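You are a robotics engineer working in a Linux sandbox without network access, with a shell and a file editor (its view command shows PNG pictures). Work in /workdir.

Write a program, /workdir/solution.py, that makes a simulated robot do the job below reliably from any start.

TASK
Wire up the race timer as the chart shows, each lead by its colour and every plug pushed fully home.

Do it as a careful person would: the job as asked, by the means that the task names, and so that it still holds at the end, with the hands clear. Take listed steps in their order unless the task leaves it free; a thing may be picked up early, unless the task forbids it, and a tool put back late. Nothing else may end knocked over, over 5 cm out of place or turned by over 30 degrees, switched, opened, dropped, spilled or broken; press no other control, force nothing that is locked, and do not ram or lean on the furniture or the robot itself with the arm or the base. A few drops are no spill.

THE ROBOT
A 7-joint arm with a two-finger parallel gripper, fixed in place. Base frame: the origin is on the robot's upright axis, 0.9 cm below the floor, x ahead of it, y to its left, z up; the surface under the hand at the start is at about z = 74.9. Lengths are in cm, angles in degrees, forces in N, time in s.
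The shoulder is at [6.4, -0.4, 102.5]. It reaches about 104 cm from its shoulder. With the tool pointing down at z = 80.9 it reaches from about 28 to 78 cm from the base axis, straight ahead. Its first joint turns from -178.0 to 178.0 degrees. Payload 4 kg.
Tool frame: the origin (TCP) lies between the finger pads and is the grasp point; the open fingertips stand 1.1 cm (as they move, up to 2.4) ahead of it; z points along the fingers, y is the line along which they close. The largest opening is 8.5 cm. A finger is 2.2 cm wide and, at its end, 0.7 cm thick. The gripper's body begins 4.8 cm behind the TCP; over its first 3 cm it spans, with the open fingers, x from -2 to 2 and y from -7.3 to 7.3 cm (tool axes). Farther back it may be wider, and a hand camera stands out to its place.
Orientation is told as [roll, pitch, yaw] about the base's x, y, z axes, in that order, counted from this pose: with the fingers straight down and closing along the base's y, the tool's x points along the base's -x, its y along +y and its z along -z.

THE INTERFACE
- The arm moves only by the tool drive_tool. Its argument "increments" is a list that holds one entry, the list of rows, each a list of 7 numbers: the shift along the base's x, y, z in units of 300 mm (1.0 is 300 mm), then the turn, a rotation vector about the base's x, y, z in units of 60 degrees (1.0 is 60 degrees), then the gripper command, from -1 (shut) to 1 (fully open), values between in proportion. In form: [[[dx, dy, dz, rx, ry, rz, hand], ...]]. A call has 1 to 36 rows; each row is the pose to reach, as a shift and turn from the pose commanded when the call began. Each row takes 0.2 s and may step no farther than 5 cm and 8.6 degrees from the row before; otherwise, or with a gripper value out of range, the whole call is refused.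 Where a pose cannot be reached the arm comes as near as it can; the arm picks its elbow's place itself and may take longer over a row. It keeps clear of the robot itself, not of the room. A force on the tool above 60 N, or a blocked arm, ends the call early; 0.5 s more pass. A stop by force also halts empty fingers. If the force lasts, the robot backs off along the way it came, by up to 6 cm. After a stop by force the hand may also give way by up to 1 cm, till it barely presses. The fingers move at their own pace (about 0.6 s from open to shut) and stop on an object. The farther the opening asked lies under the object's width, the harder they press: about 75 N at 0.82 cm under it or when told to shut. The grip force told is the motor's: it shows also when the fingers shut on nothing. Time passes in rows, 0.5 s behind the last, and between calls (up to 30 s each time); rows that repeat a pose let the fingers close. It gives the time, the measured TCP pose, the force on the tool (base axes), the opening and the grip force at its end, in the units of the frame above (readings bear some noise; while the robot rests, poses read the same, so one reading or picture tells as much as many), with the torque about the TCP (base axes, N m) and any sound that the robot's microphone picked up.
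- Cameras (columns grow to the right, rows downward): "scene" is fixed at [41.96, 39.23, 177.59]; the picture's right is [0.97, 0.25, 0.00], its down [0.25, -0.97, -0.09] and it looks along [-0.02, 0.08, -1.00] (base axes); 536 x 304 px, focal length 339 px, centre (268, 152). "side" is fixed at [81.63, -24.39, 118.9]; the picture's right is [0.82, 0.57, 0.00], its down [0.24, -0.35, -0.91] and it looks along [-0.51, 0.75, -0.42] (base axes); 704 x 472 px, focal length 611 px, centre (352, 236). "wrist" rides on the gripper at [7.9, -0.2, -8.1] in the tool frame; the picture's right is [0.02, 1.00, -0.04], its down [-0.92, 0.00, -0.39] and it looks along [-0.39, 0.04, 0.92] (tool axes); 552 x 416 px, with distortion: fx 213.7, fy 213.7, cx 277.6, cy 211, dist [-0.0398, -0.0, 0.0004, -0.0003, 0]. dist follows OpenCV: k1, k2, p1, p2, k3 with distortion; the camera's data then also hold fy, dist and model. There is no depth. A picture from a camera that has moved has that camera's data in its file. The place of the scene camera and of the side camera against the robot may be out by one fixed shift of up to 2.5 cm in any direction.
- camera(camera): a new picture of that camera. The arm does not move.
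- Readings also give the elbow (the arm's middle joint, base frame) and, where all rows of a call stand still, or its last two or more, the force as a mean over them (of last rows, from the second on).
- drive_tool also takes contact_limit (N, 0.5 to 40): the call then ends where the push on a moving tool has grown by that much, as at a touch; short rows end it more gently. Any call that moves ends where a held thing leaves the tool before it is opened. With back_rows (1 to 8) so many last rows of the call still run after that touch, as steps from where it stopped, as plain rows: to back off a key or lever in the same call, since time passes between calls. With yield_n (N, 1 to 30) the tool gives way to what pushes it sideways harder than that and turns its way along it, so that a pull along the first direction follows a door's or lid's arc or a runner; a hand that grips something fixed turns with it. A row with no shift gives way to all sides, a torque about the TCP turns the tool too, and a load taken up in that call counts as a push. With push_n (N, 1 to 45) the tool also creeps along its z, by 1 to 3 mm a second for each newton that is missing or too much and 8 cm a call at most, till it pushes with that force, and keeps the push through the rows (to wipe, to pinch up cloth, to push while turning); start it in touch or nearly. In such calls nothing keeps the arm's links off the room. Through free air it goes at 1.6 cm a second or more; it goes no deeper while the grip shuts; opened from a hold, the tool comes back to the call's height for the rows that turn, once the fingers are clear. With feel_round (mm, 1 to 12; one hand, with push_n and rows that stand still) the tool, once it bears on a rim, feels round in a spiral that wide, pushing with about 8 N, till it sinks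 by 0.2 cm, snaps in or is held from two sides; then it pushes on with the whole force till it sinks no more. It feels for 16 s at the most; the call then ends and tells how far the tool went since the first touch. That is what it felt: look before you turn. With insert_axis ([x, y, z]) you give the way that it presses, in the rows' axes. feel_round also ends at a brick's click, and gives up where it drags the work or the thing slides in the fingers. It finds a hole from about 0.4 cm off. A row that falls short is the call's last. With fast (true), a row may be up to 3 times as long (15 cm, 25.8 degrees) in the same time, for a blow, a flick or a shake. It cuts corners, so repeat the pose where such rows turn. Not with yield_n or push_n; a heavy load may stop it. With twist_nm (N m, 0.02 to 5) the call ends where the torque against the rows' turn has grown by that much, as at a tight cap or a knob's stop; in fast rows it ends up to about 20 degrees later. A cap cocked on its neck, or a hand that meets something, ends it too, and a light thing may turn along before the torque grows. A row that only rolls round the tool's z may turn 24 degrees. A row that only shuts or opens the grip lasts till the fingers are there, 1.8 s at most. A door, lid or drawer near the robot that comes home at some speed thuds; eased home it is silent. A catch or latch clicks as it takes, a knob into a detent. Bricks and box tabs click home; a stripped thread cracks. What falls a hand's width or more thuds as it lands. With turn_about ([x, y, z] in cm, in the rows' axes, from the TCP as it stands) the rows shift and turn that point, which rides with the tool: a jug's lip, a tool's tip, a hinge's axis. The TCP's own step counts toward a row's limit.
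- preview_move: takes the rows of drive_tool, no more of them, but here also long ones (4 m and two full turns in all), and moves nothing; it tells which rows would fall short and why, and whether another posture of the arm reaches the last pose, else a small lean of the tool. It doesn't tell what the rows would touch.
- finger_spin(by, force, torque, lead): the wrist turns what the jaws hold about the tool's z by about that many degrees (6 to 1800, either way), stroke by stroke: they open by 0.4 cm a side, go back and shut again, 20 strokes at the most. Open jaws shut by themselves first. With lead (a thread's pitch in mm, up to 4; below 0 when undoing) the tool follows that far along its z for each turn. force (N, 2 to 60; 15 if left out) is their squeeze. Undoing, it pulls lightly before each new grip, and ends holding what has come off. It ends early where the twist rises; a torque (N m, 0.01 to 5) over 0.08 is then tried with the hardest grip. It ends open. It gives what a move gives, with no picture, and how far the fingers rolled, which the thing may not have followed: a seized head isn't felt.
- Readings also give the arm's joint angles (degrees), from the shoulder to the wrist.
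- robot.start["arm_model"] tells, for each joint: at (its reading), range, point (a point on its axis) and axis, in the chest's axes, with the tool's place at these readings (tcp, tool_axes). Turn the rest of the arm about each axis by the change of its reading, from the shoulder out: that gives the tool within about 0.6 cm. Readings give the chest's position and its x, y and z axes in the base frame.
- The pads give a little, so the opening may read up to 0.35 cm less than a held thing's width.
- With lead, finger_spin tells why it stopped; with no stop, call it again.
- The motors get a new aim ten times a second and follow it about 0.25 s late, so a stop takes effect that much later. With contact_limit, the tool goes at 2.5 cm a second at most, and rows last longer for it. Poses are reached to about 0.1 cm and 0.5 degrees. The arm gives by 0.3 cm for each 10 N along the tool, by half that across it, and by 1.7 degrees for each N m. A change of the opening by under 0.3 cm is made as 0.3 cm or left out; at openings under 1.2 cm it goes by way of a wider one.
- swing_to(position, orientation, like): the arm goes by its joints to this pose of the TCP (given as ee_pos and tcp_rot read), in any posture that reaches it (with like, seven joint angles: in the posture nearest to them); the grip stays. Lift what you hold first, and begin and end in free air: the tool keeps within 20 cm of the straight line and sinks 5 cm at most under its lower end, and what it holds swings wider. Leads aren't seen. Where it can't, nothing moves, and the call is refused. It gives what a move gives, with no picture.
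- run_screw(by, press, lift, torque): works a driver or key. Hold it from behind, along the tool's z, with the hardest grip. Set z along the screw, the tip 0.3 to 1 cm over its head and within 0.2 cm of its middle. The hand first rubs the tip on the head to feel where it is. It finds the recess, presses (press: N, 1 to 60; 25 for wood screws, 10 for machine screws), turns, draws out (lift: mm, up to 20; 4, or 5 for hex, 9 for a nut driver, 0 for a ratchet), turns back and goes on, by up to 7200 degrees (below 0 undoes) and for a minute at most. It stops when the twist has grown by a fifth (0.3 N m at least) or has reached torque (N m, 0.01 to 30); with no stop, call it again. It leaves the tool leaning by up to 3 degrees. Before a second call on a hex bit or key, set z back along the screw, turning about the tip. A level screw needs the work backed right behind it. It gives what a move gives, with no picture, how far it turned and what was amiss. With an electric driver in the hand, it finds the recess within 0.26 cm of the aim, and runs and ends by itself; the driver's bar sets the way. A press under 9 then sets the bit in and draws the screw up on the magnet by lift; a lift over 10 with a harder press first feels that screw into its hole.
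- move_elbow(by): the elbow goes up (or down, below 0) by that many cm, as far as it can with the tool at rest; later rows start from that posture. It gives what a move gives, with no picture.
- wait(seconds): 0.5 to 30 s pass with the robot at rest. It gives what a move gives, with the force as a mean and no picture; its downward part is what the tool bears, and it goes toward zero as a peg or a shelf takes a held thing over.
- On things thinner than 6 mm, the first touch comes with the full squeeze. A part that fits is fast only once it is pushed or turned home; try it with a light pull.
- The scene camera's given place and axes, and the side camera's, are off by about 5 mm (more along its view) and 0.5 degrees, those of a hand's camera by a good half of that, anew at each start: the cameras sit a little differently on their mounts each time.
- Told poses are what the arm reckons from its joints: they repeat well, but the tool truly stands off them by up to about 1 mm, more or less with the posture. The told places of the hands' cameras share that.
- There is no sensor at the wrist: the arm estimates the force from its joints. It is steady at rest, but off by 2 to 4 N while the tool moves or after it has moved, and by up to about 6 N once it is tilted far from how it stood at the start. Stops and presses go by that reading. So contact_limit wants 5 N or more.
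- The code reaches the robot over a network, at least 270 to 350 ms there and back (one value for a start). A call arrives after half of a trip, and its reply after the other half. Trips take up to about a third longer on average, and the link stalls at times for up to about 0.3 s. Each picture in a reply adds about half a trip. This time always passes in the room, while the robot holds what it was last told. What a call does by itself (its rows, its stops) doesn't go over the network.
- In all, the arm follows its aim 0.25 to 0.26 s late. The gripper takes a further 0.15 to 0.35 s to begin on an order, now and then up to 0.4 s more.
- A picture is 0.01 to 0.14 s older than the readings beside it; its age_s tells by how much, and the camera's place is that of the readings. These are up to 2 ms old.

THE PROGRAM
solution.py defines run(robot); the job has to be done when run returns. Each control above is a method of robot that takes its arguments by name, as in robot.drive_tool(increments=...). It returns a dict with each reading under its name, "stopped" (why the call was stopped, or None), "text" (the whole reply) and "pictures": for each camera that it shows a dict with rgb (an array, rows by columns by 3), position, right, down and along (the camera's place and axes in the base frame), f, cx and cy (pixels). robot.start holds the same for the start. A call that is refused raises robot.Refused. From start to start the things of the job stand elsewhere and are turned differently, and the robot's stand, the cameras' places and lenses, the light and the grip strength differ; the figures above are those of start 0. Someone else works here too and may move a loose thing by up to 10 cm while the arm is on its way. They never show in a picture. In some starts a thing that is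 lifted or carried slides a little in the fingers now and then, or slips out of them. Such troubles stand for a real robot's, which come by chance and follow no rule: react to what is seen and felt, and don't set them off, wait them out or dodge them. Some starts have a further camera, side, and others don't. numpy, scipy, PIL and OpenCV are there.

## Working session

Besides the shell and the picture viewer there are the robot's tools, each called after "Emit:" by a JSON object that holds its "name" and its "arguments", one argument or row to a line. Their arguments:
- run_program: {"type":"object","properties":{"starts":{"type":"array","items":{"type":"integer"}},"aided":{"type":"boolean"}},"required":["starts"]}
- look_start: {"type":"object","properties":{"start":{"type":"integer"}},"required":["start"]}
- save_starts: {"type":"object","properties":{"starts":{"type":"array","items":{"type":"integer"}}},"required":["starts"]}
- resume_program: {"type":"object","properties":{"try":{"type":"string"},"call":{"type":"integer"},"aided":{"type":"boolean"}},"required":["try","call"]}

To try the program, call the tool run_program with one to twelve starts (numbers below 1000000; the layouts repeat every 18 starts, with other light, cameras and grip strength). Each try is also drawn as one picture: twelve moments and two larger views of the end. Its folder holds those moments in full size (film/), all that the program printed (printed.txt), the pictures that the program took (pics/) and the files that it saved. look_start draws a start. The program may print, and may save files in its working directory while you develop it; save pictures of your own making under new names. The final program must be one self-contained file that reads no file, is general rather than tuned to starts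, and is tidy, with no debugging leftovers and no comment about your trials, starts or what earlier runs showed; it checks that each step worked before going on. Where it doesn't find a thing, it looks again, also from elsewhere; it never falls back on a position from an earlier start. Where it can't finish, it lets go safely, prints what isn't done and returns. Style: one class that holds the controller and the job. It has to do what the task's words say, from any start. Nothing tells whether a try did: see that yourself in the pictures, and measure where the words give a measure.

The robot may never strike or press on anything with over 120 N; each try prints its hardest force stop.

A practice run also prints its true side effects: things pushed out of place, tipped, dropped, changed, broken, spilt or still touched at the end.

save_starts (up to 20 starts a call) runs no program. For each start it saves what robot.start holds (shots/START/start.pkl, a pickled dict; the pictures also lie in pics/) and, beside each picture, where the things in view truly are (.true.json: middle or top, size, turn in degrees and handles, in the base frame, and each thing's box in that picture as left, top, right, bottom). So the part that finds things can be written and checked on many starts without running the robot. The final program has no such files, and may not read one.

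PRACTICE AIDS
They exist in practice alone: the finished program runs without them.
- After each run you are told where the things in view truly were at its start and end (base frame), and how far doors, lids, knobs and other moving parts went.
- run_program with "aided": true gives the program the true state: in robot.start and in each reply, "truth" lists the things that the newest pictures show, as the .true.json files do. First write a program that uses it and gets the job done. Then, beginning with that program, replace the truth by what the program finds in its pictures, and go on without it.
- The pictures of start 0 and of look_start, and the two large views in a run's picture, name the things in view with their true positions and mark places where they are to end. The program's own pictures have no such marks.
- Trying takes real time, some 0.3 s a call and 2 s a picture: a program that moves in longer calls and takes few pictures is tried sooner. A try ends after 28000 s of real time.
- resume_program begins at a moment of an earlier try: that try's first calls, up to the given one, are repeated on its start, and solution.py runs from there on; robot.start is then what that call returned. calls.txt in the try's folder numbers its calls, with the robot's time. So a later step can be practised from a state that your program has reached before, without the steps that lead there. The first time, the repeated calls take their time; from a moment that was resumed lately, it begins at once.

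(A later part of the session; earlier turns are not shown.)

Emit:
{"name": "run_program", "arguments": {
  "starts": [0,5,10,14],
  "aided": true
}}

```text
start 0: the program ran to its end; ended at 1000 s after 441 calls; force stops 0; side effects: the hand isn't clear of timer red lead b; picture: runs/009_start0/film.png
truly, at the start (base frame, cm): yellow timer lead middle [41.4, 62.5, 75.4]; yellow plug middle [33.5, 61.2, 75.7], turned -32.0 degrees; yellow plug middle [42.6, 54.3, 75.7], turned -38.0 degrees; green timer lead middle [33.8, 68.5, 75.2]; green plug middle [17.8, 66.8, 75.7], turned -24.0 degrees; green plug middle [38.0, 55.9, 75.7], turned -70.0 degrees; red timer lead middle [63.4, 40.7, 75.4]; red plug middle [68.0, 24.0, 75.7], turned -41.0 degrees; red plug middle [46.3, 45.2, 75.7], turned -46.0 degrees; blue timer lead middle [58.9, 39.5, 75.3]; blue plug middle [62.5, 35.3, 75.7], turned -13.0 degrees; blue plug middle [55.4, 30.9, 75.7], turned -1.0 degrees
truly, at the end (base frame, cm): yellow timer lead middle [18.2, 53.4, 86.0]; yellow plug middle [15.7, 57.8, 80.7], turned 6.0 degrees; yellow plug middle [22.8, 51.3, 80.6], turned -18.0 degrees; green timer lead middle [16.8, 59.6, 86.5]; green plug middle [8.4, 64.7, 79.6], turned 8.0 degrees; green plug middle [26.8, 47.6, 79.7], turned 7.0 degrees; red timer lead middle [50.1, 23.0, 88.7]; red plug middle [60.4, 16.4, 79.6], turned -43.0 degrees; red plug middle [42.0, 33.5, 79.6], turned -83.0 degrees; blue timer lead middle [46.7, 26.5, 82.4]; blue plug middle [53.1, 23.2, 80.4], turned -28.0 degrees; blue plug middle [46.0, 29.7, 80.4], turned 102.0 degrees; wiring chart middle [58.1, 73.4, 89.2], turned -42.0 degrees
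SUPPLY True t 129.7
A True t 210.4
START False t 341.0
START True t 439.7
B True t 582.9
DISPLAY True t 663.3
D False t 755.0
D True t 839.4
GOAL True t 916.8
C True t 999.6
DONE {'SUPPLY': 'yellow', 'A': 'yellow', 'START': 'green', 'B': 'green', 'DISPLAY': 'blue', 'D': 'blue', 'GOAL': 'red', 'C': 'red'}
robot wall 1242 cpu 110

start 5: the program ran to its end; ended at 1600 s after 692 calls; force stops 0; side effects: timer green lead is still touched; picture: runs/009_start5/film.png
truly, at the start (base frame, cm): yellow timer lead middle [40.7, 43.6, 74.4]; yellow plug middle [36.2, 49.0, 74.8], turned -117.0 degrees; yellow plug middle [34.0, 44.3, 74.8], turned -132.0 degrees; green timer lead middle [49.0, 53.1, 74.3]; green plug middle [33.6, 59.1, 74.8], turned -52.0 degrees; green plug middle [51.4, 35.1, 74.8], turned -7.0 degrees; red timer lead middle [65.1, 16.8, 74.4]; red plug middle [61.3, 0.5, 74.8], turned -71.0 degrees; red plug middle [51.7, 24.2, 74.8], turned -65.0 degrees; blue timer lead middle [61.7, 19.5, 74.4]; blue plug middle [63.5, 12.9, 74.8], turned -41.0 degrees; blue plug middle [53.1, 16.5, 74.8], turned -31.0 degrees
truly, at the end (base frame, cm): yellow timer lead middle [25.1, 33.5, 84.0]; yellow plug middle [26.7, 37.1, 79.8], turned -30.0 degrees; yellow plug middle [23.1, 32.2, 76.3], turned -110.0 degrees; green timer lead middle [12.7, 60.9, 78.3]; green plug middle [15.8, 53.2, 78.8], turned 85.0 degrees; green plug middle [26.0, 65.6, 74.8], turned 89.0 degrees; red timer lead middle [52.3, 8.1, 81.6]; red plug middle [55.8, -5.5, 78.8], turned -57.0 degrees; red plug middle [41.7, 15.1, 78.7], turned -33.0 degrees; blue timer lead middle [50.8, 11.4, 80.9]; blue plug middle [55.2, 5.9, 75.6], turned 4.0 degrees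; blue plug middle [44.8, 10.6, 79.5], turned -78.0 degrees
SUPPLY True t 202.4
A False t 338.7
A True t 428.6
D False t 500.2
D False t 587.9
D False t 675.8
D False t 768.9
D True t 837.4
GOAL True t 913.5
C False t 994.1
C False t 1087.6
C True t 1166.5
START False t 1297.7
START False t 1390.7
START True t 1599.1
DONE {'SUPPLY': 'yellow', 'A': 'yellow', 'D': 'blue', 'GOAL': 'red', 'C': 'red', 'START': 'green'}
robot wall 1889 cpu 168

start 10: the program ran to its end; ended at 1255 s after 505 calls; force stops 2, the hardest at 72 N; side effects: timer green lead is still touched; picture: runs/009_start10/film.png
truly, at the start (base frame, cm): yellow timer lead middle [58.1, 8.5, 73.7]; yellow plug middle [53.8, 15.6, 74.1], turned -107.0 degrees; yellow plug middle [51.6, 5.4, 74.1], turned -118.0 degrees; green timer lead middle [65.9, 14.0, 73.6]; green plug middle [50.2, 20.1, 74.1], turned -59.0 degrees; green plug middle [63.4, -1.7, 74.1], turned -68.0 degrees; red timer lead middle [62.3, -27.8, 73.6]; red plug middle [55.3, -38.3, 74.1], turned -132.0 degrees; red plug middle [56.8, -7.1, 74.1], turned -143.0 degrees; blue timer lead middle [60.5, -20.0, 73.9]; blue plug middle [55.0, -27.4, 74.1], turned -75.0 degrees; blue plug middle [54.7, -15.0, 74.1], turned -77.0 degrees
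truly, at the end (base frame, cm): yellow timer lead middle [38.3, 21.5, 79.4]; yellow plug middle [41.0, 28.2, 74.7], turned -103.0 degrees; yellow plug middle [40.2, 13.1, 78.8], turned -123.0 degrees; green timer lead middle [37.4, 25.1, 80.1]; green plug middle [41.1, 33.5, 77.9], turned 88.0 degrees; green plug middle [40.0, 7.8, 77.8], turned -22.0 degrees; red timer lead middle [30.5, -42.5, 76.4]; red plug middle [38.0, -37.5, 78.1], turned -97.0 degrees; red plug middle [37.7, -53.7, 74.2], turned 80.0 degrees; blue timer lead middle [42.4, -21.1, 77.6]; blue plug middle [42.7, -21.2, 74.5], turned -156.0 degrees; blue plug middle [38.9, -17.1, 78.6], turned -44.0 degrees
A True t 128.5
SUPPLY False t 235.7
D True t 405.7
DISPLAY False t 503.9
GOAL False t 734.5
B True t 1172.8
START True t 1254.4
DONE {'A': 'yellow', 'D': 'blue', 'B': 'green', 'START': 'green'}
robot wall 1437 cpu 122

start 14: the program ran to its end; ended at 1387 s after 608 calls; force stops 5, the hardest at 73 N; side effects: the hand isn't clear of timer red lead b; picture: runs/009_start14/film.png
truly, at the start (base frame, cm): yellow timer lead middle [54.2, 25.5, 74.5]; yellow plug middle [45.8, 29.1, 75.0], turned -80.0 degrees; yellow plug middle [52.2, 17.0, 75.0], turned -54.0 degrees; green timer lead middle [66.8, 22.0, 75.0]; green plug middle [60.1, 36.0, 75.0], turned -65.0 degrees; green plug middle [57.5, 10.0, 75.0], turned -94.0 degrees; red timer lead middle [58.1, -3.4, 74.5]; red plug middle [49.4, -18.1, 75.0], turned -87.0 degrees; red plug middle [47.7, 10.9, 75.0], turned -87.0 degrees; blue timer lead middle [59.2, -8.9, 74.8]; blue plug middle [54.4, -11.1, 75.0], turned -126.0 degrees; blue plug middle [52.1, -4.0, 75.0], turned -94.0 degrees; wiring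 chart middle [78.6, 19.5, 88.2], turned -83.0 degrees
truly, at the end (base frame, cm): yellow timer lead middle [36.6, 34.6, 83.4]; yellow plug middle [37.2, 36.1, 80.0], turned 84.0 degrees; yellow plug middle [36.6, 28.9, 80.0], turned -131.0 degrees; green timer lead middle [36.3, 48.1, 79.6]; green plug middle [35.6, 48.2, 78.9], turned -84.0 degrees; green plug middle [46.0, 52.6, 75.2], turned 63.0 degrees; red timer lead middle [39.1, -13.5, 84.5]; red plug middle [39.5, -22.7, 79.0], turned -77.0 degrees; red plug middle [38.1, 2.3, 78.9], turned -141.0 degrees; blue timer lead middle [43.5, -6.8, 78.4]; blue plug middle [44.5, -6.0, 75.2], turned 175.0 degrees; blue plug middle [38.5, -3.3, 79.8], turned -39.0 degrees; wiring chart middle [78.6, 19.5, 88.2], turned -83.0 degrees
A True t 123.5
SUPPLY True t 217.7
START False t 360.4
START True t 457.7
D True t 641.2
GOAL False t 987.5
GOAL False t 1094.7
GOAL False t 1216.1
GOAL True t 1314.1
C True t 1386.1
DONE {'A': 'yellow', 'SUPPLY': 'yellow', 'START': 'green', 'D': 'blue', 'GOAL': 'red', 'C': 'red'}
robot wall 1865 cpu 169
```

```bash
cd /workdir; grep -v "swing\|photo" runs/009_start0/dev.txt | cut -c1-260
```

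```text
  #1 drive t 1.6 [34.38, 30.47, 104.18] F [-0.1, -0.1, 0.1] g 2.85 q [46, 16, -1, 89, 0, 76, 133]   
ORDER {'yellow': ('SUPPLY', 'A'), 'green': ('START', 'B'), 'blue': ('DISPLAY', 'D'), 'red': ('GOAL', 'C')}
LOCATE 3 
     yellow [15.66  3.37 -3.43] az-174 tilt90 flat=1 flaw 0.17 err [-0.07 -0.06 -0.04] truetilt 90 
     yellow [14.55 14.76 -3.43] az-169 tilt90 flat=1 flaw 0.18 err [-0.07 -0.03 -0.04] truetilt 90
INSPECT yellow [14.55 14.79 -3.43] az-169 tilt90 flat=1 flaw 0.16 err [-0.09 -0.02 -0.04] truetilt 90
PLAN SUPPLY socket SUPPLY cost 2.4/7.9 slant 83 hold [ 0.06 -0.    1.96] open 2.8 toolz [-0.12 -0.02 -0.99] head 48
  #35 drive t 94.5 [33.84, 61.82, 81.61] F [-0.6, 0.0, 0.7] g 2.85 q [66, 72, 1, 22, -2, 92, -7]   
  #36 drive t 96.9 [33.56, 61.36, 77.59] F [0.1, 0.0, -0.7] g 2.85 q [66, 73, 1, 29, -2, 85, -6]  {'contact_limit': 8} 
  #37 drive t 98.5 [33.57, 61.36, 77.63] F [0.3, 0.0, -0.5] g 1.48 q [66, 73, 1, 29, -2, 85, -6]   
  #39 drive t 100.7 [33.52, 61.39, 80.62] F [0.2, -1.0, -0.1] g 1.48 q [66, 71, 1, 27, -2, 88, -7]   
TAKE True
ROUTE (7, array([9.02]))
HELD [ 0.06 -0.    1.96] 83.0 -> (array([0.05, 0.03, 2.03]), np.float64(90.30556029850482), np.float64(0.16244144816893688))
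  #47 drive t 119.2 [15.84, 55.95, 82.88] F [-0.3, -2.8, -1.2] g 1.48 q [61, 72, -3, 130, 34, -100, 14]   
NOTE hover SUPPLY tool-home [-0.04  0.04  1.96] true body bottom - ring [0.01 0.05 2.26] 1
  #49 drive t 122.7 [15.86, 55.91, 81.18] F [-0.7, -2.6, -1.1] g 1.48 q [61, 74, -3, 128, 34, -100, 15]  {'contact_limit': 8} {'stopped': 'stopped in row 10: the force on the tool changed by as much as was asked'}
NOTE down SUPPLY tool-home [-0.02 -0.    0.26] true body bottom - ring [0.01 0.05 0.46] 1
  #51 drive t 125.7 [15.86, 55.89, 80.74] F [-0.8, -7.2, 10.4] g 1.48 q [60, 76, -3, 128, 34, -102, 15]  {'contact_limit': 35} {'heard': 'snap'}
NOTE push SUPPLY tool-home [-0.02 -0.02 -0.18] true body bottom - ring [0.01 0.05 0.06] 0
  #53 drive t 128.0 [15.86, 55.88, 80.73] F [-0.5, -3.2, -1.2] g 2.85 q [60, 76, -3, 128, 34, -102, 15]   
  #54 drive t 129.7 [16.17, 52.91, 80.43] F [0.9, -3.7, -0.8] g 2.85 q [58, 78, -2, 131, 38, -105, 19]   
NOTE free SUPPLY tool-home [ 0.29 -3.   -0.49] true body bottom - ring [0.01 0.05 0.06] 0
SUPPLY True t 129.7
LOCATE 3 
     yellow [ 7.88 20.22 -1.76] az159 tilt25 flat=0 flaw 0.17 err [ 0.   -0.07  0.08] truetilt 24
INSPECT yellow [ 7.88 20.23 -1.84] az157 tilt23 flat=0 flaw 0.17 err [-0.01 -0.06  0.  ] truetilt 24
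PLAN A socket A cost 3.5/6.8 slant 40 hold [-0.   0.   1.5] open 2.8 toolz [-0.05  0.72 -0.7 ] head 25
  #73 drive t 174.4 [28.01, 57.5, 81.08] F [2.0, -0.5, 0.5] g 2.85 q [46, 59, -4, 75, -51, 61, 92]   
  #74 drive t 177.0 [25.69, 59.41, 78.27] F [2.2, 0.7, 1.1] g 2.85 q [49, 62, -4, 75, -53, 58, 93]  {'contact_limit': 8} 
  #75 drive t 178.7 [25.73, 59.39, 78.29] F [2.2, 0.7, 1.0] g 1.52 q [48, 62, -4, 75, -53, 58, 93]   
  #77 drive t 180.8 [25.72, 59.4, 81.29] F [2.1, -0.1, 1.6] g 1.52 q [49, 58, -4, 76, -52, 59, 90]   
TAKE True
ROUTE (4, array([5.14]))
HELD [-0.   0.   1.5] 40.0 -> (array([0.2 , 0.03, 1.96]), np.float64(18.5578565252201), np.float64(0.3625499044475989))
  #82 drive t 191.8 [22.47, 50.36, 83.87] F [-1.7, -0.1, 0.3] g 1.48 q [71, 34, -1, 128, 0, -22, 1]   
NOTE hover A tool-home [ 0.01 -0.02  1.98] true body bottom - ring [0.04 0.01 2.16] 0
  #84 drive t 195.2 [22.45, 50.38, 82.29] F [-1.7, -0.9, -1.0] g 1.48 q [71, 36, -1, 129, 0, -25, 1]  {'contact_limit': 8} {'stopped': 'stopped in row 10: the force on the tool changed by as much as was asked'}
NOTE down A tool-home [-0.01  0.    0.4 ] true body bottom - ring [0.04 0.01 0.56] 0
  #86 drive t 204.2 [22.42, 50.33, 81.79] F [-1.7, -1.4, 0.8] g 1.48 q [72, 38, 0, 130, -2, -28, 1]  {'push_n': 25, 'feel_round': 5} {'stopped': 'stopped in row 6: it sank and bears again, or is held from two sides', 'the tool went since the first touch': [-0.
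NOTE feel A tool-home [-0.04 -0.05 -0.1 ] true body bottom - ring [0.04 0.01 0.06] 1
  #88 drive t 207.0 [22.41, 50.32, 81.79] F [-1.9, -1.4, 0.9] g 1.48 q [72, 38, 0, 130, -2, -29, 1]  {'contact_limit': 15} {'stopped': 'stopped in row 6: the force on the tool changed by as much as was asked'}
NOTE push A tool-home [-0.05 -0.06 -0.1 ] true body bottom - ring [0.04 0.01 0.06] 1
  #90 drive t 209.0 [22.42, 50.32, 81.79] F [-1.9, -1.2, 0.5] g 2.85 q [72, 38, 0, 130, -2, -29, 1]   
  #91 drive t 210.4 [21.79, 48.5, 84.07] F [-2.0, -0.6, 1.1] g 2.85 q [72, 33, 0, 133, -3, -27, 2]   
NOTE free A tool-home [-0.67 -1.88  2.18] true body bottom - ring [0.04 0.01 0.06] 1
A True t 210.4
LOCATE 3 
     green [12.59 12.47 -3.39] az136 tilt82 flat=0 flaw 0.15 err [-0.06 -0.05 -0.15] truetilt 90 
     green [ 8.94 30.43 -3.35] az-168 tilt78 flat=0 flaw 0.17 err [-0.18  0.06 -0.18] truetilt 90
INSPECT green [ 8.92 30.4  -3.43] az-161 tilt90 flat=1 flaw 0.14 err [-0.07 -0.05 -0.04] truetilt 90
PLAN START socket None cost 0.2/15.8 slant 90 hold [0.   0.   1.84] open 2.8 toolz [-0. -0. -1.] head nan
  #107 drive t 243.5 [18.16, 67.7, 81.47] F [-0.7, -0.2, 1.0] g 2.85 q [80, 66, 1, 38, -1, 76, -14]   
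  #108 drive t 246.1 [18.14, 67.71, 77.46] F [-1.1, -1.8, 0.6] g 2.85 q [80, 68, 1, 40, -1, 72, -14]  {'contact_limit': 8} 
  #109 drive t 247.6 [18.16, 67.7, 77.53] F [-0.9, -1.9, 0.8] g 1.48 q [80, 68, 1, 40, -1, 72, -14]   
  #111 drive t 249.7 [18.14, 67.71, 80.49] F [-0.9, -1.9, -1.3] g 1.48 q [80, 66, 1, 39, -1, 75, -14]   
TAKE True
ROUTE (3, array([2.61]))
  #114 drive t 260.0 [18.29, 68.16, 77.59] F [0.0, 0.5, -0.3] g 1.48 q [80, 69, 1, 38, -1, 74, -130]  {'contact_limit': 8} 
  #115 drive t 261.5 [18.29, 68.17, 77.63] F [0.1, 0.4, -0.3] g 2.85 q [80, 69, 1, 38, -1, 74, -130]   
  #116 drive t 263.1 [18.27, 68.22, 80.63] F [0.4, -2.1, 1.1] g 2.85 q [80, 67, 1, 36, -1, 77, -130]   
LOCATE 3 
     green [12.51 10.99 -3.32] az101 tilt83 flat=0 flaw 0.16 err [-0.07 -0.09 -0.05] truetilt 90 
     green [ 9.63 31.45 -3.43] az143 tilt90 flat=1 flaw 0.16 err [ 0.02 -0.13 -0.04] truetilt 90
INSPECT green [ 9.6  31.51 -3.43] az143 tilt90 flat=1 flaw 0.15 err [-0.05 -0.11 -0.04] truetilt 90
PLAN START socket START cost 2.7/15.6 slant 83 hold [0.06 0.   1.96] open 2.8 toolz [-0.1   0.07 -0.99] head 36
  #129 drive t 300.2 [18.46, 69.08, 81.57] F [-0.9, -1.8, 0.5] g 2.85 q [77, 73, 1, 21, -7, 89, -67]   
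  #130 drive t 302.6 [18.02, 69.03, 77.58] F [0.3, 0.9, 0.4] g 2.85 q [77, 74, 1, 25, -7, 83, -66]  {'contact_limit': 8} 
  #131 drive t 304.1 [18.03, 69.04, 77.62] F [0.3, 0.7, 0.5] g 1.48 q [77, 74, 1, 25, -7, 83, -66]   
  #133 drive t 306.3 [18.02, 69.04, 80.61] F [0.0, -0.5, 0.1] g 1.48 q [77, 73, 1, 23, -7, 87, -67]   
TAKE True
ROUTE (7, array([14.85]))
HELD [0.06 0.   1.96] 83.0 -> (array([-0.19,  0.06,  2.43]), np.float64(121.24862554997182), np.float64(0.13468770317988243))
  #141 drive t 327.5 [8.14, 62.74, 85.04] F [-1.6, -1.6, -0.8] g 1.48 q [69, 73, -31, 124, 0, -97, 30]   
NOTE hover START tool-home [0.02 0.02 4.12] true body bottom - ring [0.04 0.04 4.28] 4
  #143 drive t 331.6 [8.1, 62.77, 82.46] F [-0.8, -2.1, -1.2] g 1.48 q [70, 78, -29, 122, 3, -100, 29]  {'contact_limit': 8} {'stopped': 'stopped in row 14: the force on the tool changed by as much as was asked'}
NOTE down START tool-home [-0.02  0.05  1.54] true body bottom - ring [0.04 0.14 1.78] 3
  #145 drive t 336.4 [8.11, 62.67, 81.3] F [-1.0, -12.3, 14.0] g 1.48 q [70, 80, -28, 121, 4, -101, 29]  {'contact_limit': 35} 
NOTE push START tool-home [-0.01 -0.05  0.38] true body bottom - ring [0.04 0.04 0.58] 1
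  #147 drive t 339.2 [8.12, 62.68, 81.23] F [-0.9, -3.8, -0.9] g 2.85 q [70, 80, -28, 121, 4, -101, 29]   
  #148 drive t 341.0 [7.76, 59.77, 80.44] F [-0.7, -3.9, 1.8] g 2.85 q [70, 81, -28, 126, 4, -106, 29]   
NOTE free START tool-home [-0.36 -2.95 -0.48] true body bottom - ring [0.04 0.04 0.58] 1
START False t 341.0
LOCATE 5 
     green [11.61 13.56 -3.43] az-150 tilt90 flat=1 flaw 0.15 err [-0.   -0.11 -0.04] truetilt 90
INSPECT green [11.62 13.56 -3.43] az-151 tilt90 flat=1 flaw 0.14 err [-0.02 -0.09 -0.04] truetilt 90
PLAN START socket START cost 1.2/10.7 slant 78 hold [ 0.11 -0.    2.03] open 2.8 toolz [-0.18 -0.1  -0.98] head 36
  #169 drive t 401.3 [32.62, 59.42, 81.55] F [-0.2, -0.2, 0.2] g 2.85 q [67, 73, 1, 22, 1, 97, 10]   
  #170 drive t 403.7 [32.4, 58.54, 77.68] F [0.5, -0.8, 0.6] g 2.85 q [67, 72, 1, 31, 1, 89, 10]  {'contact_limit': 8} 
  #171 drive t 405.1 [32.4, 58.54, 77.68] F [0.5, -0.7, 0.2] g 1.48 q [67, 72, 1, 31, 1, 89, 10]   
  #173 drive t 407.3 [32.45, 58.57, 80.71] F [0.6, -0.4, 0.1] g 1.48 q [67, 71, 1, 29, 1, 92, 10]   
TAKE True
ROUTE (7, array([16.01]))
HELD [ 0.11 -0.    2.03] 78.0 -> (array([-0.53, -0.03,  2.84]), np.float64(121.2724826538039), np.float64(0.1791620492331308))
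  #181 drive t 426.3 [9.04, 63.1, 85.39] F [10.1, 4.5, 0.2] g 1.48 q [69, 68, -30, 125, -5, -90, 28]   
NOTE hover START tool-home [0.93 0.44 4.34] true body bottom - ring [0.04 0.04 0.48] 1
  #183 drive t 428.5 [9.1, 63.14, 85.4] F [0.5, -1.1, 1.7] g 1.48 q [69, 69, -30, 125, -5, -91, 28]  {'contact_limit': 8} {'stopped': 'stopped in row 4: the force on the tool changed by as much as was asked'}
NOTE down START tool-home [0.99 0.48 4.35] true body bottom - ring [0.04 0.04 0.48] 1
  #185 drive t 432.8 [9.15, 63.25, 84.85] F [-1.0, -3.3, 2.7] g 1.48 q [70, 71, -29, 124, -2, -94, 27]  {'push_n': 25, 'feel_round': 5} {'stopped': 'stopped in row 6: it sank and bears again, or is held from two sides', 'the tool went since the first touch': [
NOTE feel START tool-home [1.04 0.59 3.8 ] true body bottom - ring [0.04 0.04 0.08] 0
  #187 drive t 436.3 [9.09, 63.33, 84.83] F [-1.7, -2.9, 2.4] g 1.48 q [70, 72, -29, 123, -2, -95, 27]  {'contact_limit': 15} {'stopped': 'stopped in row 10: the force on the tool changed by as much as was asked'}
NOTE push START tool-home [0.98 0.67 3.78] true body bottom - ring [0.04 0.04 0.08] 0
  #189 drive t 438.2 [9.36, 63.27, 84.84] F [1.4, -1.3, 1.9] g 2.85 q [70, 71, -29, 124, -2, -94, 26]   
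  #190 drive t 439.7 [8.7, 60.34, 85.11] F [0.1, -1.6, -1.5] g 2.85 q [70, 72, -29, 129, -2, -100, 26]   
NOTE free START tool-home [ 0.59 -2.32  4.06] true body bottom - ring [0.04 0.04 0.08] 0
START True t 439.7
LOCATE 3 
     green [11.1  38.51 -3.5 ] az-156 tilt78 flat=0 flaw 0.17 err [-0.34  0.05 -0.32] truetilt 89
INSPECT green [11.09 38.36 -3.43] az-147 tilt90 flat=1 flaw 0.12 err [-0.09 -0.12 -0.04] truetilt 89
PLAN B socket None cost 1.2/18.8 slant 100 hold [-0.58 -0.    1.92] open 2.8 toolz [ 0.15  0.09 -0.98] head nan
  #211 drive t 487.2 [13.73, 74.28, 81.61] F [0.1, -0.9, 0.4] g 2.85 q [84, 67, 0, 36, 1, 67, -5]   
  #212 drive t 489.7 [13.87, 74.96, 77.63] F [-1.3, -0.9, -0.8] g 2.85 q [84, 70, 0, 35, 1, 64, -5]  {'contact_limit': 8} 
  #213 drive t 491.3 [13.89, 74.96, 77.66] F [-1.1, -0.7, -0.7] g 1.48 q [84, 70, 0, 35, 1, 64, -5]   
  #215 drive t 493.5 [13.84, 74.94, 80.69] F [-0.3, -1.4, -0.5] g 1.48 q [84, 69, 0, 33, 1, 68, -5]   
TAKE True
ROUTE (3, array([4.33]))
  #218 drive t 503.2 [18.76, 67.17, 77.8] F [-1.4, -0.9, 0.8] g 1.48 q [84, 71, 2, 34, 7, 78, -110]  {'contact_limit': 8} 
  #219 drive t 504.7 [18.76, 67.17, 77.79] F [-0.3, -0.7, 1.2] g 2.85 q [84, 71, 2, 34, 7, 79, -111]   
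  #220 drive t 506.1 [18.23, 67.42, 80.72] F [-0.3, 0.7, 0.0] g 2.85 q [84, 70, 2, 32, 7, 83, -110]   
LOCATE 3 
     green [ 8.63 29.87 -3.21] az147 tilt95 flat=0 flaw 0.14 err [ 0.01 -0.11  0.28] truetilt 89
INSPECT green [ 8.62 29.95 -3.43] az145 tilt90 flat=1 flaw 0.12 err [-0.07 -0.03 -0.04] truetilt 89
PLAN B socket B cost 1.8/8.3 slant 83 hold [ 0.06 -0.    1.96] open 2.8 toolz [-0.1   0.07 -0.99] head 49
  #235 drive t 546.2 [18.98, 67.35, 81.64] F [-1.3, 0.3, 0.8] g 2.85 q [76, 69, 0, 31, -6, 83, -63]   
  #236 drive t 548.6 [18.37, 67.18, 77.62] F [0.6, 0.5, -0.4] g 2.85 q [76, 70, 0, 35, -6, 78, -63]  {'contact_limit': 8} 
  #237 drive t 550.1 [18.51, 67.23, 77.71] F [0.9, 0.4, 0.6] g 1.48 q [76, 70, 0, 35, -6, 78, -63]   
  #239 drive t 552.4 [18.45, 67.25, 80.69] F [0.3, -0.3, 0.8] g 1.48 q [76, 69, 0, 33, -6, 81, -64]   
TAKE True
ROUTE (7, array([11.7]))
HELD [ 0.06 -0.    1.96] 83.0 -> (array([-0.25,  0.03,  2.62]), np.float64(123.30184300971843), np.float64(0.14145298508106066))
  #247 drive t 570.2 [27.01, 45.69, 84.99] F [-0.2, -2.3, -0.1] g 1.48 q [29, 68, -2, 131, 64, -89, 18]   
NOTE hover B tool-home [0.03 0.05 4.07] true body bottom - ring [0.04 0.12 4.18] 0
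  #249 drive t 574.8 [26.96, 45.66, 81.99] F [-0.9, -1.0, -0.2] g 1.48 q [29, 73, -3, 128, 65, -90, 21]  {'contact_limit': 8} {'stopped': 'stopped in row 16: the force on the tool changed by as much as was asked'}
NOTE down B tool-home [-0.02  0.02  1.07] true body bottom - ring [0.04 0.12 1.18] 2
  #251 drive t 579.0 [26.97, 45.59, 80.96] F [-1.7, -5.7, 15.7] g 1.48 q [28, 75, -3, 127, 66, -90, 22]  {'contact_limit': 35} {'heard': 'snap'}
NOTE push B tool-home [-0.01 -0.05  0.04] true body bottom - ring [0.04 0.02 0.18] 1
  #253 drive t 581.3 [26.96, 45.58, 80.96] F [-0.9, -2.3, 0.2] g 2.85 q [28, 75, -3, 127, 66, -90, 22]   
  #254 drive t 582.9 [27.28, 42.65, 80.45] F [0.4, -3.5, 0.9] g 2.85 q [25, 76, -1, 129, 70, -91, 24]   
NOTE free B tool-home [ 0.3  -2.99 -0.47] true body bottom - ring [0.04 0.02 0.18] 1
B True t 582.9
LOCATE 3 
     blue [ 15.48 -23.97  -3.43] az-150 tilt90 flat=1 flaw 0.15 err [-0.08 -0.03 -0.04] truetilt 90 
     blue [  7.41 -21.76  -3.43] az-138 tilt90 flat=1 flaw 0.17 err [-0.04 -0.05 -0.04] truetilt 90
INSPECT blue [ 15.5  -23.97  -3.43] az-150 tilt90 flat=1 flaw 0.13 err [-0.07 -0.02 -0.04] truetilt 90
PLAN DISPLAY socket DISPLAY cost 8.9/14.3 slant 72 hold [0.32 0.   2.49] open 2.8 toolz [-0.17 -0.33 -0.93] head 14
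  #272 drive t 628.7 [61.62, 37.48, 81.79] F [-0.3, -0.9, 0.4] g 2.85 q [43, 71, 1, 30, 19, 88, 30]   
  #273 drive t 631.5 [62.13, 36.11, 78.03] F [2.1, 0.7, -1.7] g 2.85 q [42, 72, 1, 35, 19, 82, 30]  {'contact_limit': 8} 
  #274 drive t 633.1 [62.15, 36.15, 78.15] F [2.7, 1.5, 0.7] g 1.52 q [42, 72, 1, 35, 19, 82, 30]   
  #276 drive t 635.2 [62.14, 36.1, 81.08] F [-0.5, -0.2, -0.8] g 1.52 q [42, 70, 1, 33, 19, 85, 31]   
TAKE True
ROUTE (6, array([6.88]))
HELD [0.32 0.   2.49] 72.0 -> (array([-0.03,  0.  ,  3.22]), np.float64(119.299589166342), np.float64(0.1978374739084231))
  #283 drive t 651.9 [51.9, 20.95, 83.63] F [-2.1, -1.1, -1.1] g 1.48 q [-8, 59, 1, 128, 68, -75, 6]   
NOTE hover DISPLAY tool-home [ 0.02 -0.04  2.43] true body bottom - ring [ 0.03 -0.06  2.59] 1
  #285 drive t 655.6 [51.89, 21.11, 81.6] F [-2.6, -1.1, 0.1] g 1.48 q [-9, 63, 0, 127, 68, -76, 9]  {'contact_limit': 8} {'stopped': 'stopped in row 12: the force on the tool changed by as much as was asked'}
NOTE down DISPLAY tool-home [0.01 0.12 0.4 ] true body bottom - ring [0.03 0.04 0.59] 1
  #287 drive t 658.8 [51.9, 21.1, 81.1] F [-6.9, -3.4, 14.2] g 1.48 q [-9, 64, 0, 126, 68, -76, 9]  {'contact_limit': 35} {'heard': 'snap'}
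NOTE push DISPLAY tool-home [ 0.02  0.11 -0.1 ] true body bottom - ring [0.03 0.04 0.09] 1
  #289 drive t 661.7 [51.91, 21.09, 81.1] F [-2.8, -3.1, 0.1] g 2.85 q [-9, 64, 0, 126, 68, -76, 9]   
  #290 drive t 663.3 [50.47, 18.48, 81.27] F [-2.4, -4.1, -0.9] g 2.85 q [-12, 63, 2, 129, 72, -77, 11]   
NOTE free DISPLAY tool-home [-1.41 -2.51  0.07] true body bottom - ring [0.03 0.04 0.09] 1
DISPLAY True t 663.3
LOCATE 3 
     blue [  5.98 -21.25  -2.38] az-30 tilt60 flat=0 flaw 0.18 err [-0.04 -0.09  0.07] truetilt 58
INSPECT blue [  6.   -21.26  -2.4 ] az-29 tilt59 flat=0 flaw 0.14 err [-0.02 -0.08  0.05] truetilt 58
PLAN D socket D cost 2.5/10.5 slant 65 hold [ 0.13 -0.    2.19] open 2.8 toolz [-0.28 -0.56 -0.78] head 29
  #311 drive t 716.6 [52.83, 34.16, 81.45] F [0.5, 0.3, 1.3] g 2.85 q [51, 65, -3, 53, 34, 86, 157]   
  #312 drive t 719.1 [53.69, 31.76, 78.33] F [0.9, 0.3, -2.1] g 2.85 q [50, 66, -1, 58, 34, 80, 156]  {'contact_limit': 8} 
  #313 drive t 720.7 [53.66, 31.79, 78.35] F [0.8, 0.1, -2.2] g 1.48 q [50, 66, -1, 58, 34, 80, 156]   
  #315 drive t 722.8 [53.67, 31.76, 81.37] F [0.3, -0.5, -0.6] g 1.48 q [50, 63, -2, 58, 34, 83, 157]   
TAKE True
ROUTE (6, array([6.52]))
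HELD [ 0.13 -0.    2.19] 65.0 -> (array([ 0.06, -0.05,  2.32]), np.float64(63.38747405774281), np.float64(0.27986378228689135))
  #322 drive t 740.3 [45.54, 27.74, 83.97] F [-1.4, -2.5, -1.9] g 1.48 q [-1, 52, -2, 128, 76, -63, 1]   
NOTE hover D tool-home [0.01 0.01 2.42] true body bottom - ring [0.1  0.08 2.49] 3
  #324 drive t 743.3 [45.54, 27.65, 82.86] F [-1.4, -2.7, -2.1] g 1.48 q [-2, 54, -2, 128, 76, -64, 3]  {'contact_limit': 8} {'stopped': 'stopped in row 8: the force on the tool changed by as much as was asked'}
NOTE down D tool-home [ 0.01 -0.08  1.31] true body bottom - ring [ 0.1  -0.02  1.39] 3
  #326 drive t 747.9 [45.51, 27.57, 81.96] F [-0.5, -1.6, -0.4] g 1.48 q [-2, 56, -3, 127, 77, -64, 4]  {'push_n': 25, 'feel_round': 5} {'stopped': 'stopped in row 6: it sank and bears again, or is held from two sides', 'the tool went since the first touch': [
NOTE feel D tool-home [-0.02 -0.16  0.41] true body bottom - ring [ 0.   -0.12  0.49] 3
  #328 drive t 751.0 [45.51, 27.56, 81.93] F [-3.9, -5.8, 24.5] g 1.48 q [-3, 57, -3, 126, 77, -64, 4]  {'contact_limit': 35} 
NOTE push D tool-home [-0.02 -0.17  0.38] true body bottom - ring [ 0.   -0.12  0.49] 3
  #330 drive t 753.4 [45.69, 27.54, 82.04] F [0.4, -1.5, 0.0] g 2.81 q [-3, 56, -3, 126, 77, -64, 4]   
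  #331 drive t 755.0 [45.31, 25.23, 82.05] F [5.9, 3.4, 0.8] g 2.81 q [-6, 56, -2, 127, 80, -65, 4]   
NOTE free D tool-home [-0.22 -2.5   0.5 ] true body bottom - ring [ 0.   -0.12  0.49] 3
D False t 755.0
LOCATE 3 
     blue [ -0.15 -15.93   2.07] az4 tilt3 flat=0 flaw 0.16 err [-0.04 -0.03  0.08] truetilt 3
INSPECT blue [ -0.15 -15.9    2.02] az3 tilt3 flat=0 flaw 0.17 err [-0.06 -0.01  0.03] truetilt 3
PLAN D socket D cost 3.8/7.8 slant 30 hold [-0.  -0.   1.5] open 2.8 toolz [-0.22  0.42 -0.88] head 54
  #355 drive t 816.2 [48.51, 28.89, 85.92] F [0.5, -1.0, 0.5] g 2.85 q [22, 54, -4, 62, -14, 86, 150]   
  #356 drive t 818.8 [46.56, 29.38, 82.41] F [2.4, 0.1, 1.2] g 2.85 q [23, 55, -3, 68, -16, 80, 151]  {'contact_limit': 8} 
  #357 drive t 820.5 [46.61, 29.41, 82.46] F [2.8, 2.0, 1.3] g 1.48 q [23, 55, -4, 68, -16, 80, 151]   
  #359 drive t 822.7 [46.69, 29.31, 85.44] F [0.7, -1.3, 0.5] g 1.48 q [23, 52, -4, 67, -15, 83, 150]   
TAKE True
ROUTE (3, array([1.35]))
HELD [-0.  -0.   1.5] 30.0 -> (array([-1.75, -0.05,  3.25]), np.float64(57.68280293246416), np.float64(0.3105103211393589))
  #363 drive t 829.3 [46.12, 28.98, 84.44] F [-2.1, -0.4, 0.5] g 1.48 q [17, 38, -1, 103, -44, 45, 118]   
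NOTE hover D tool-home [-0.03 -0.01  2.4 ] true body bottom - ring [ 0.   -0.02  2.49] 1
  #365 drive t 833.0 [46.17, 28.98, 82.04] F [-3.7, -1.8, 6.3] g 1.48 q [16, 41, -2, 104, -46, 42, 120]  {'contact_limit': 8} {'heard': 'snap'}
NOTE down D tool-home [ 0.02 -0.01 -0.  ] true body bottom - ring [ 0.1  -0.02  0.09] 1
  #367 drive t 835.3 [46.16, 28.98, 82.03] F [-6.1, -3.6, 18.5] g 1.48 q [16, 41, -2, 104, -46, 42, 120]  {'contact_limit': 15} 
NOTE push D tool-home [ 0.01 -0.01 -0.01] true body bottom - ring [ 0.1  -0.02  0.09] 1
  #369 drive t 837.8 [46.16, 28.97, 82.02] F [-2.4, -1.5, 0.4] g 2.85 q [16, 41, -3, 104, -46, 42, 120]   
  #370 drive t 839.4 [46.43, 27.45, 83.74] F [-0.1, -1.3, 1.1] g 2.85 q [14, 38, -2, 104, -44, 44, 120]   
NOTE free D tool-home [ 0.28 -1.54  1.7 ] true body bottom - ring [ 0.1  -0.02  0.09] 1
D True t 839.4
LOCATE 3 
     red [ 11.75 -35.78  -3.43] az-178 tilt90 flat=1 flaw 0.15 err [-0.11 -0.03 -0.04] truetilt 90 
     red [12.58 -5.53 -3.43] az175 tilt90 flat=1 flaw 0.15 err [-0.11  0.04 -0.04] truetilt 90
INSPECT red [ 11.77 -35.79  -3.43] az-178 tilt90 flat=1 flaw 0.12 err [-0.08 -0.03 -0.04] truetilt 90
PLAN GOAL socket GOAL cost 2.0/6.6 slant 83 hold [ 0.06 -0.    1.96] open 2.8 toolz [-0.12 -0.   -0.99] head -0
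  #385 drive t 879.8 [69.1, 25.29, 81.56] F [-0.5, -0.6, 0.6] g 2.85 q [23, 72, -1, 24, 4, 91, 26]   
  #386 drive t 882.3 [68.71, 24.89, 77.58] F [0.8, -1.2, -0.8] g 2.85 q [23, 73, -1, 30, 4, 84, 25]  {'contact_limit': 8} 
  #387 drive t 883.7 [68.72, 24.9, 77.62] F [0.8, -1.1, -0.6] g 1.48 q [23, 73, -1, 30, 4, 84, 25]   
  #389 drive t 885.8 [68.8, 24.93, 80.62] F [0.1, -0.2, 0.9] g 1.48 q [23, 71, -1, 28, 4, 88, 26]   
TAKE True
ROUTE (7, array([6.56]))
HELD [ 0.06 -0.    1.96] 83.0 -> (array([ 0.14, -0.01,  2.2 ]), np.float64(120.5314219738555), np.float64(0.13023776851955982))
  #397 drive t 905.1 [59.05, 14.93, 84.94] F [-2.6, -3.0, -2.9] g 1.48 q [-11, 66, 3, 124, 59, -90, 7]   
NOTE hover GOAL tool-home [-0.01 -0.01  4.02] true body bottom - ring [0.   0.04 4.28] 0
  #399 drive t 909.9 [59.06, 14.96, 81.42] F [-0.3, -1.4, -8.6] g 1.48 q [-11, 71, 3, 122, 58, -92, 9]  {'contact_limit': 8} {'stopped': 'stopped in row 17: the force on the tool changed by as much as was asked'}
NOTE down GOAL tool-home [-0.    0.02  0.5 ] true body bottom - ring [0.   0.04 0.88] 0
  #401 drive t 913.2 [59.02, 14.95, 80.81] F [-5.7, -3.8, 2.3] g 1.48 q [-11, 73, 3, 120, 59, -93, 10]  {'contact_limit': 35} {'heard': 'snap'}
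NOTE push GOAL tool-home [-0.04  0.01 -0.11] true body bottom - ring [0.   0.04 0.08] 0
  #403 drive t 915.4 [59.04, 14.94, 80.79] F [-2.1, -3.2, -3.6] g 2.85 q [-11, 73, 3, 120, 59, -93, 10]   
  #404 drive t 916.8 [57.06, 12.72, 80.64] F [-2.1, -2.9, -3.6] g 2.85 q [-14, 73, 5, 123, 63, -95, 12]   
NOTE free GOAL tool-home [-2.   -2.22 -0.28] true body bottom - ring [0.   0.04 0.08] 0
GOAL True t 916.8
LOCATE 3 
     red [11.25 -6.72 -3.43] az117 tilt90 flat=1 flaw 0.17 err [-0.07 -0.02 -0.04] truetilt 90
INSPECT red [11.26 -6.69 -3.43] az117 tilt90 flat=1 flaw 0.12 err [-0.09  0.   -0.04] truetilt 90
PLAN C socket C cost 0.9/8.0 slant 72 hold [ 0.2 -0.   2.1] open 2.8 toolz [-0.14  0.28 -0.95] head -39
  #421 drive t 963.6 [48.59, 43.7, 81.49] F [0.5, -0.7, 0.5] g 2.85 q [38, 61, 0, 51, -15, 79, -50]   
  #422 drive t 966.3 [47.36, 44.11, 77.74] F [-0.6, -1.7, 0.2] g 2.85 q [39, 63, 0, 55, -16, 73, -49]  {'contact_limit': 8} 
  #423 drive t 967.8 [47.38, 44.09, 77.74] F [-0.3, -1.7, 0.4] g 1.48 q [39, 63, 0, 55, -16, 73, -49]   
  #425 drive t 969.9 [47.38, 44.09, 80.74] F [0.1, -1.7, 1.2] g 1.48 q [39, 61, 0, 54, -15, 76, -50]   
TAKE True
ROUTE (7, array([7.55]))
HELD [ 0.2 -0.   2.1] 72.0 -> (array([0.07, 0.07, 2.75]), np.float64(120.20934525356469), np.float64(0.19379578159085828))
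  #433 drive t 988.3 [39.96, 33.16, 85.25] F [-3.1, -3.4, -3.6] g 1.48 q [60, 62, -27, 133, -68, -98, -2]   
NOTE hover C tool-home [0.   0.01 4.05] true body bottom - ring [0.   0.07 4.28] 0
  #435 drive t 993.2 [39.97, 33.16, 81.08] F [-1.6, -3.5, 2.9] g 1.48 q [61, 69, -24, 131, -66, -100, -6]  {'contact_limit': 8} {'heard': 'snap'}
NOTE down C tool-home [ 0.01  0.01 -0.12] true body bottom - ring [ 0.   -0.03  0.18] 0
  #437 drive t 995.6 [39.96, 33.15, 81.03] F [-4.0, -4.5, 12.2] g 1.48 q [62, 69, -24, 130, -66, -100, -6]  {'contact_limit': 15} 
NOTE push C tool-home [ 0.   -0.   -0.17] true body bottom - ring [ 0.   -0.03  0.08] 0
  #439 drive t 998.0 [39.95, 33.15, 81.01] F [-1.5, -2.5, -2.7] g 2.85 q [62, 69, -24, 130, -66, -100, -6]   
  #440 drive t 999.6 [37.1, 32.78, 81.17] F [-2.9, -3.3, -4.1] g 2.85 q [67, 68, -23, 132, -71, -98, -10]   
NOTE free C tool-home [-2.86 -0.37 -0.03] true body bottom - ring [0.   0.07 0.08] 0
C True t 999.6
DONE {'SUPPLY': 'yellow', 'A': 'yellow', 'START': 'green', 'B': 'green', 'DISPLAY': 'blue', 'D': 'blue', 'GOAL': 'red', 'C': 'red'}
robot wall 1242 cpu 110
```

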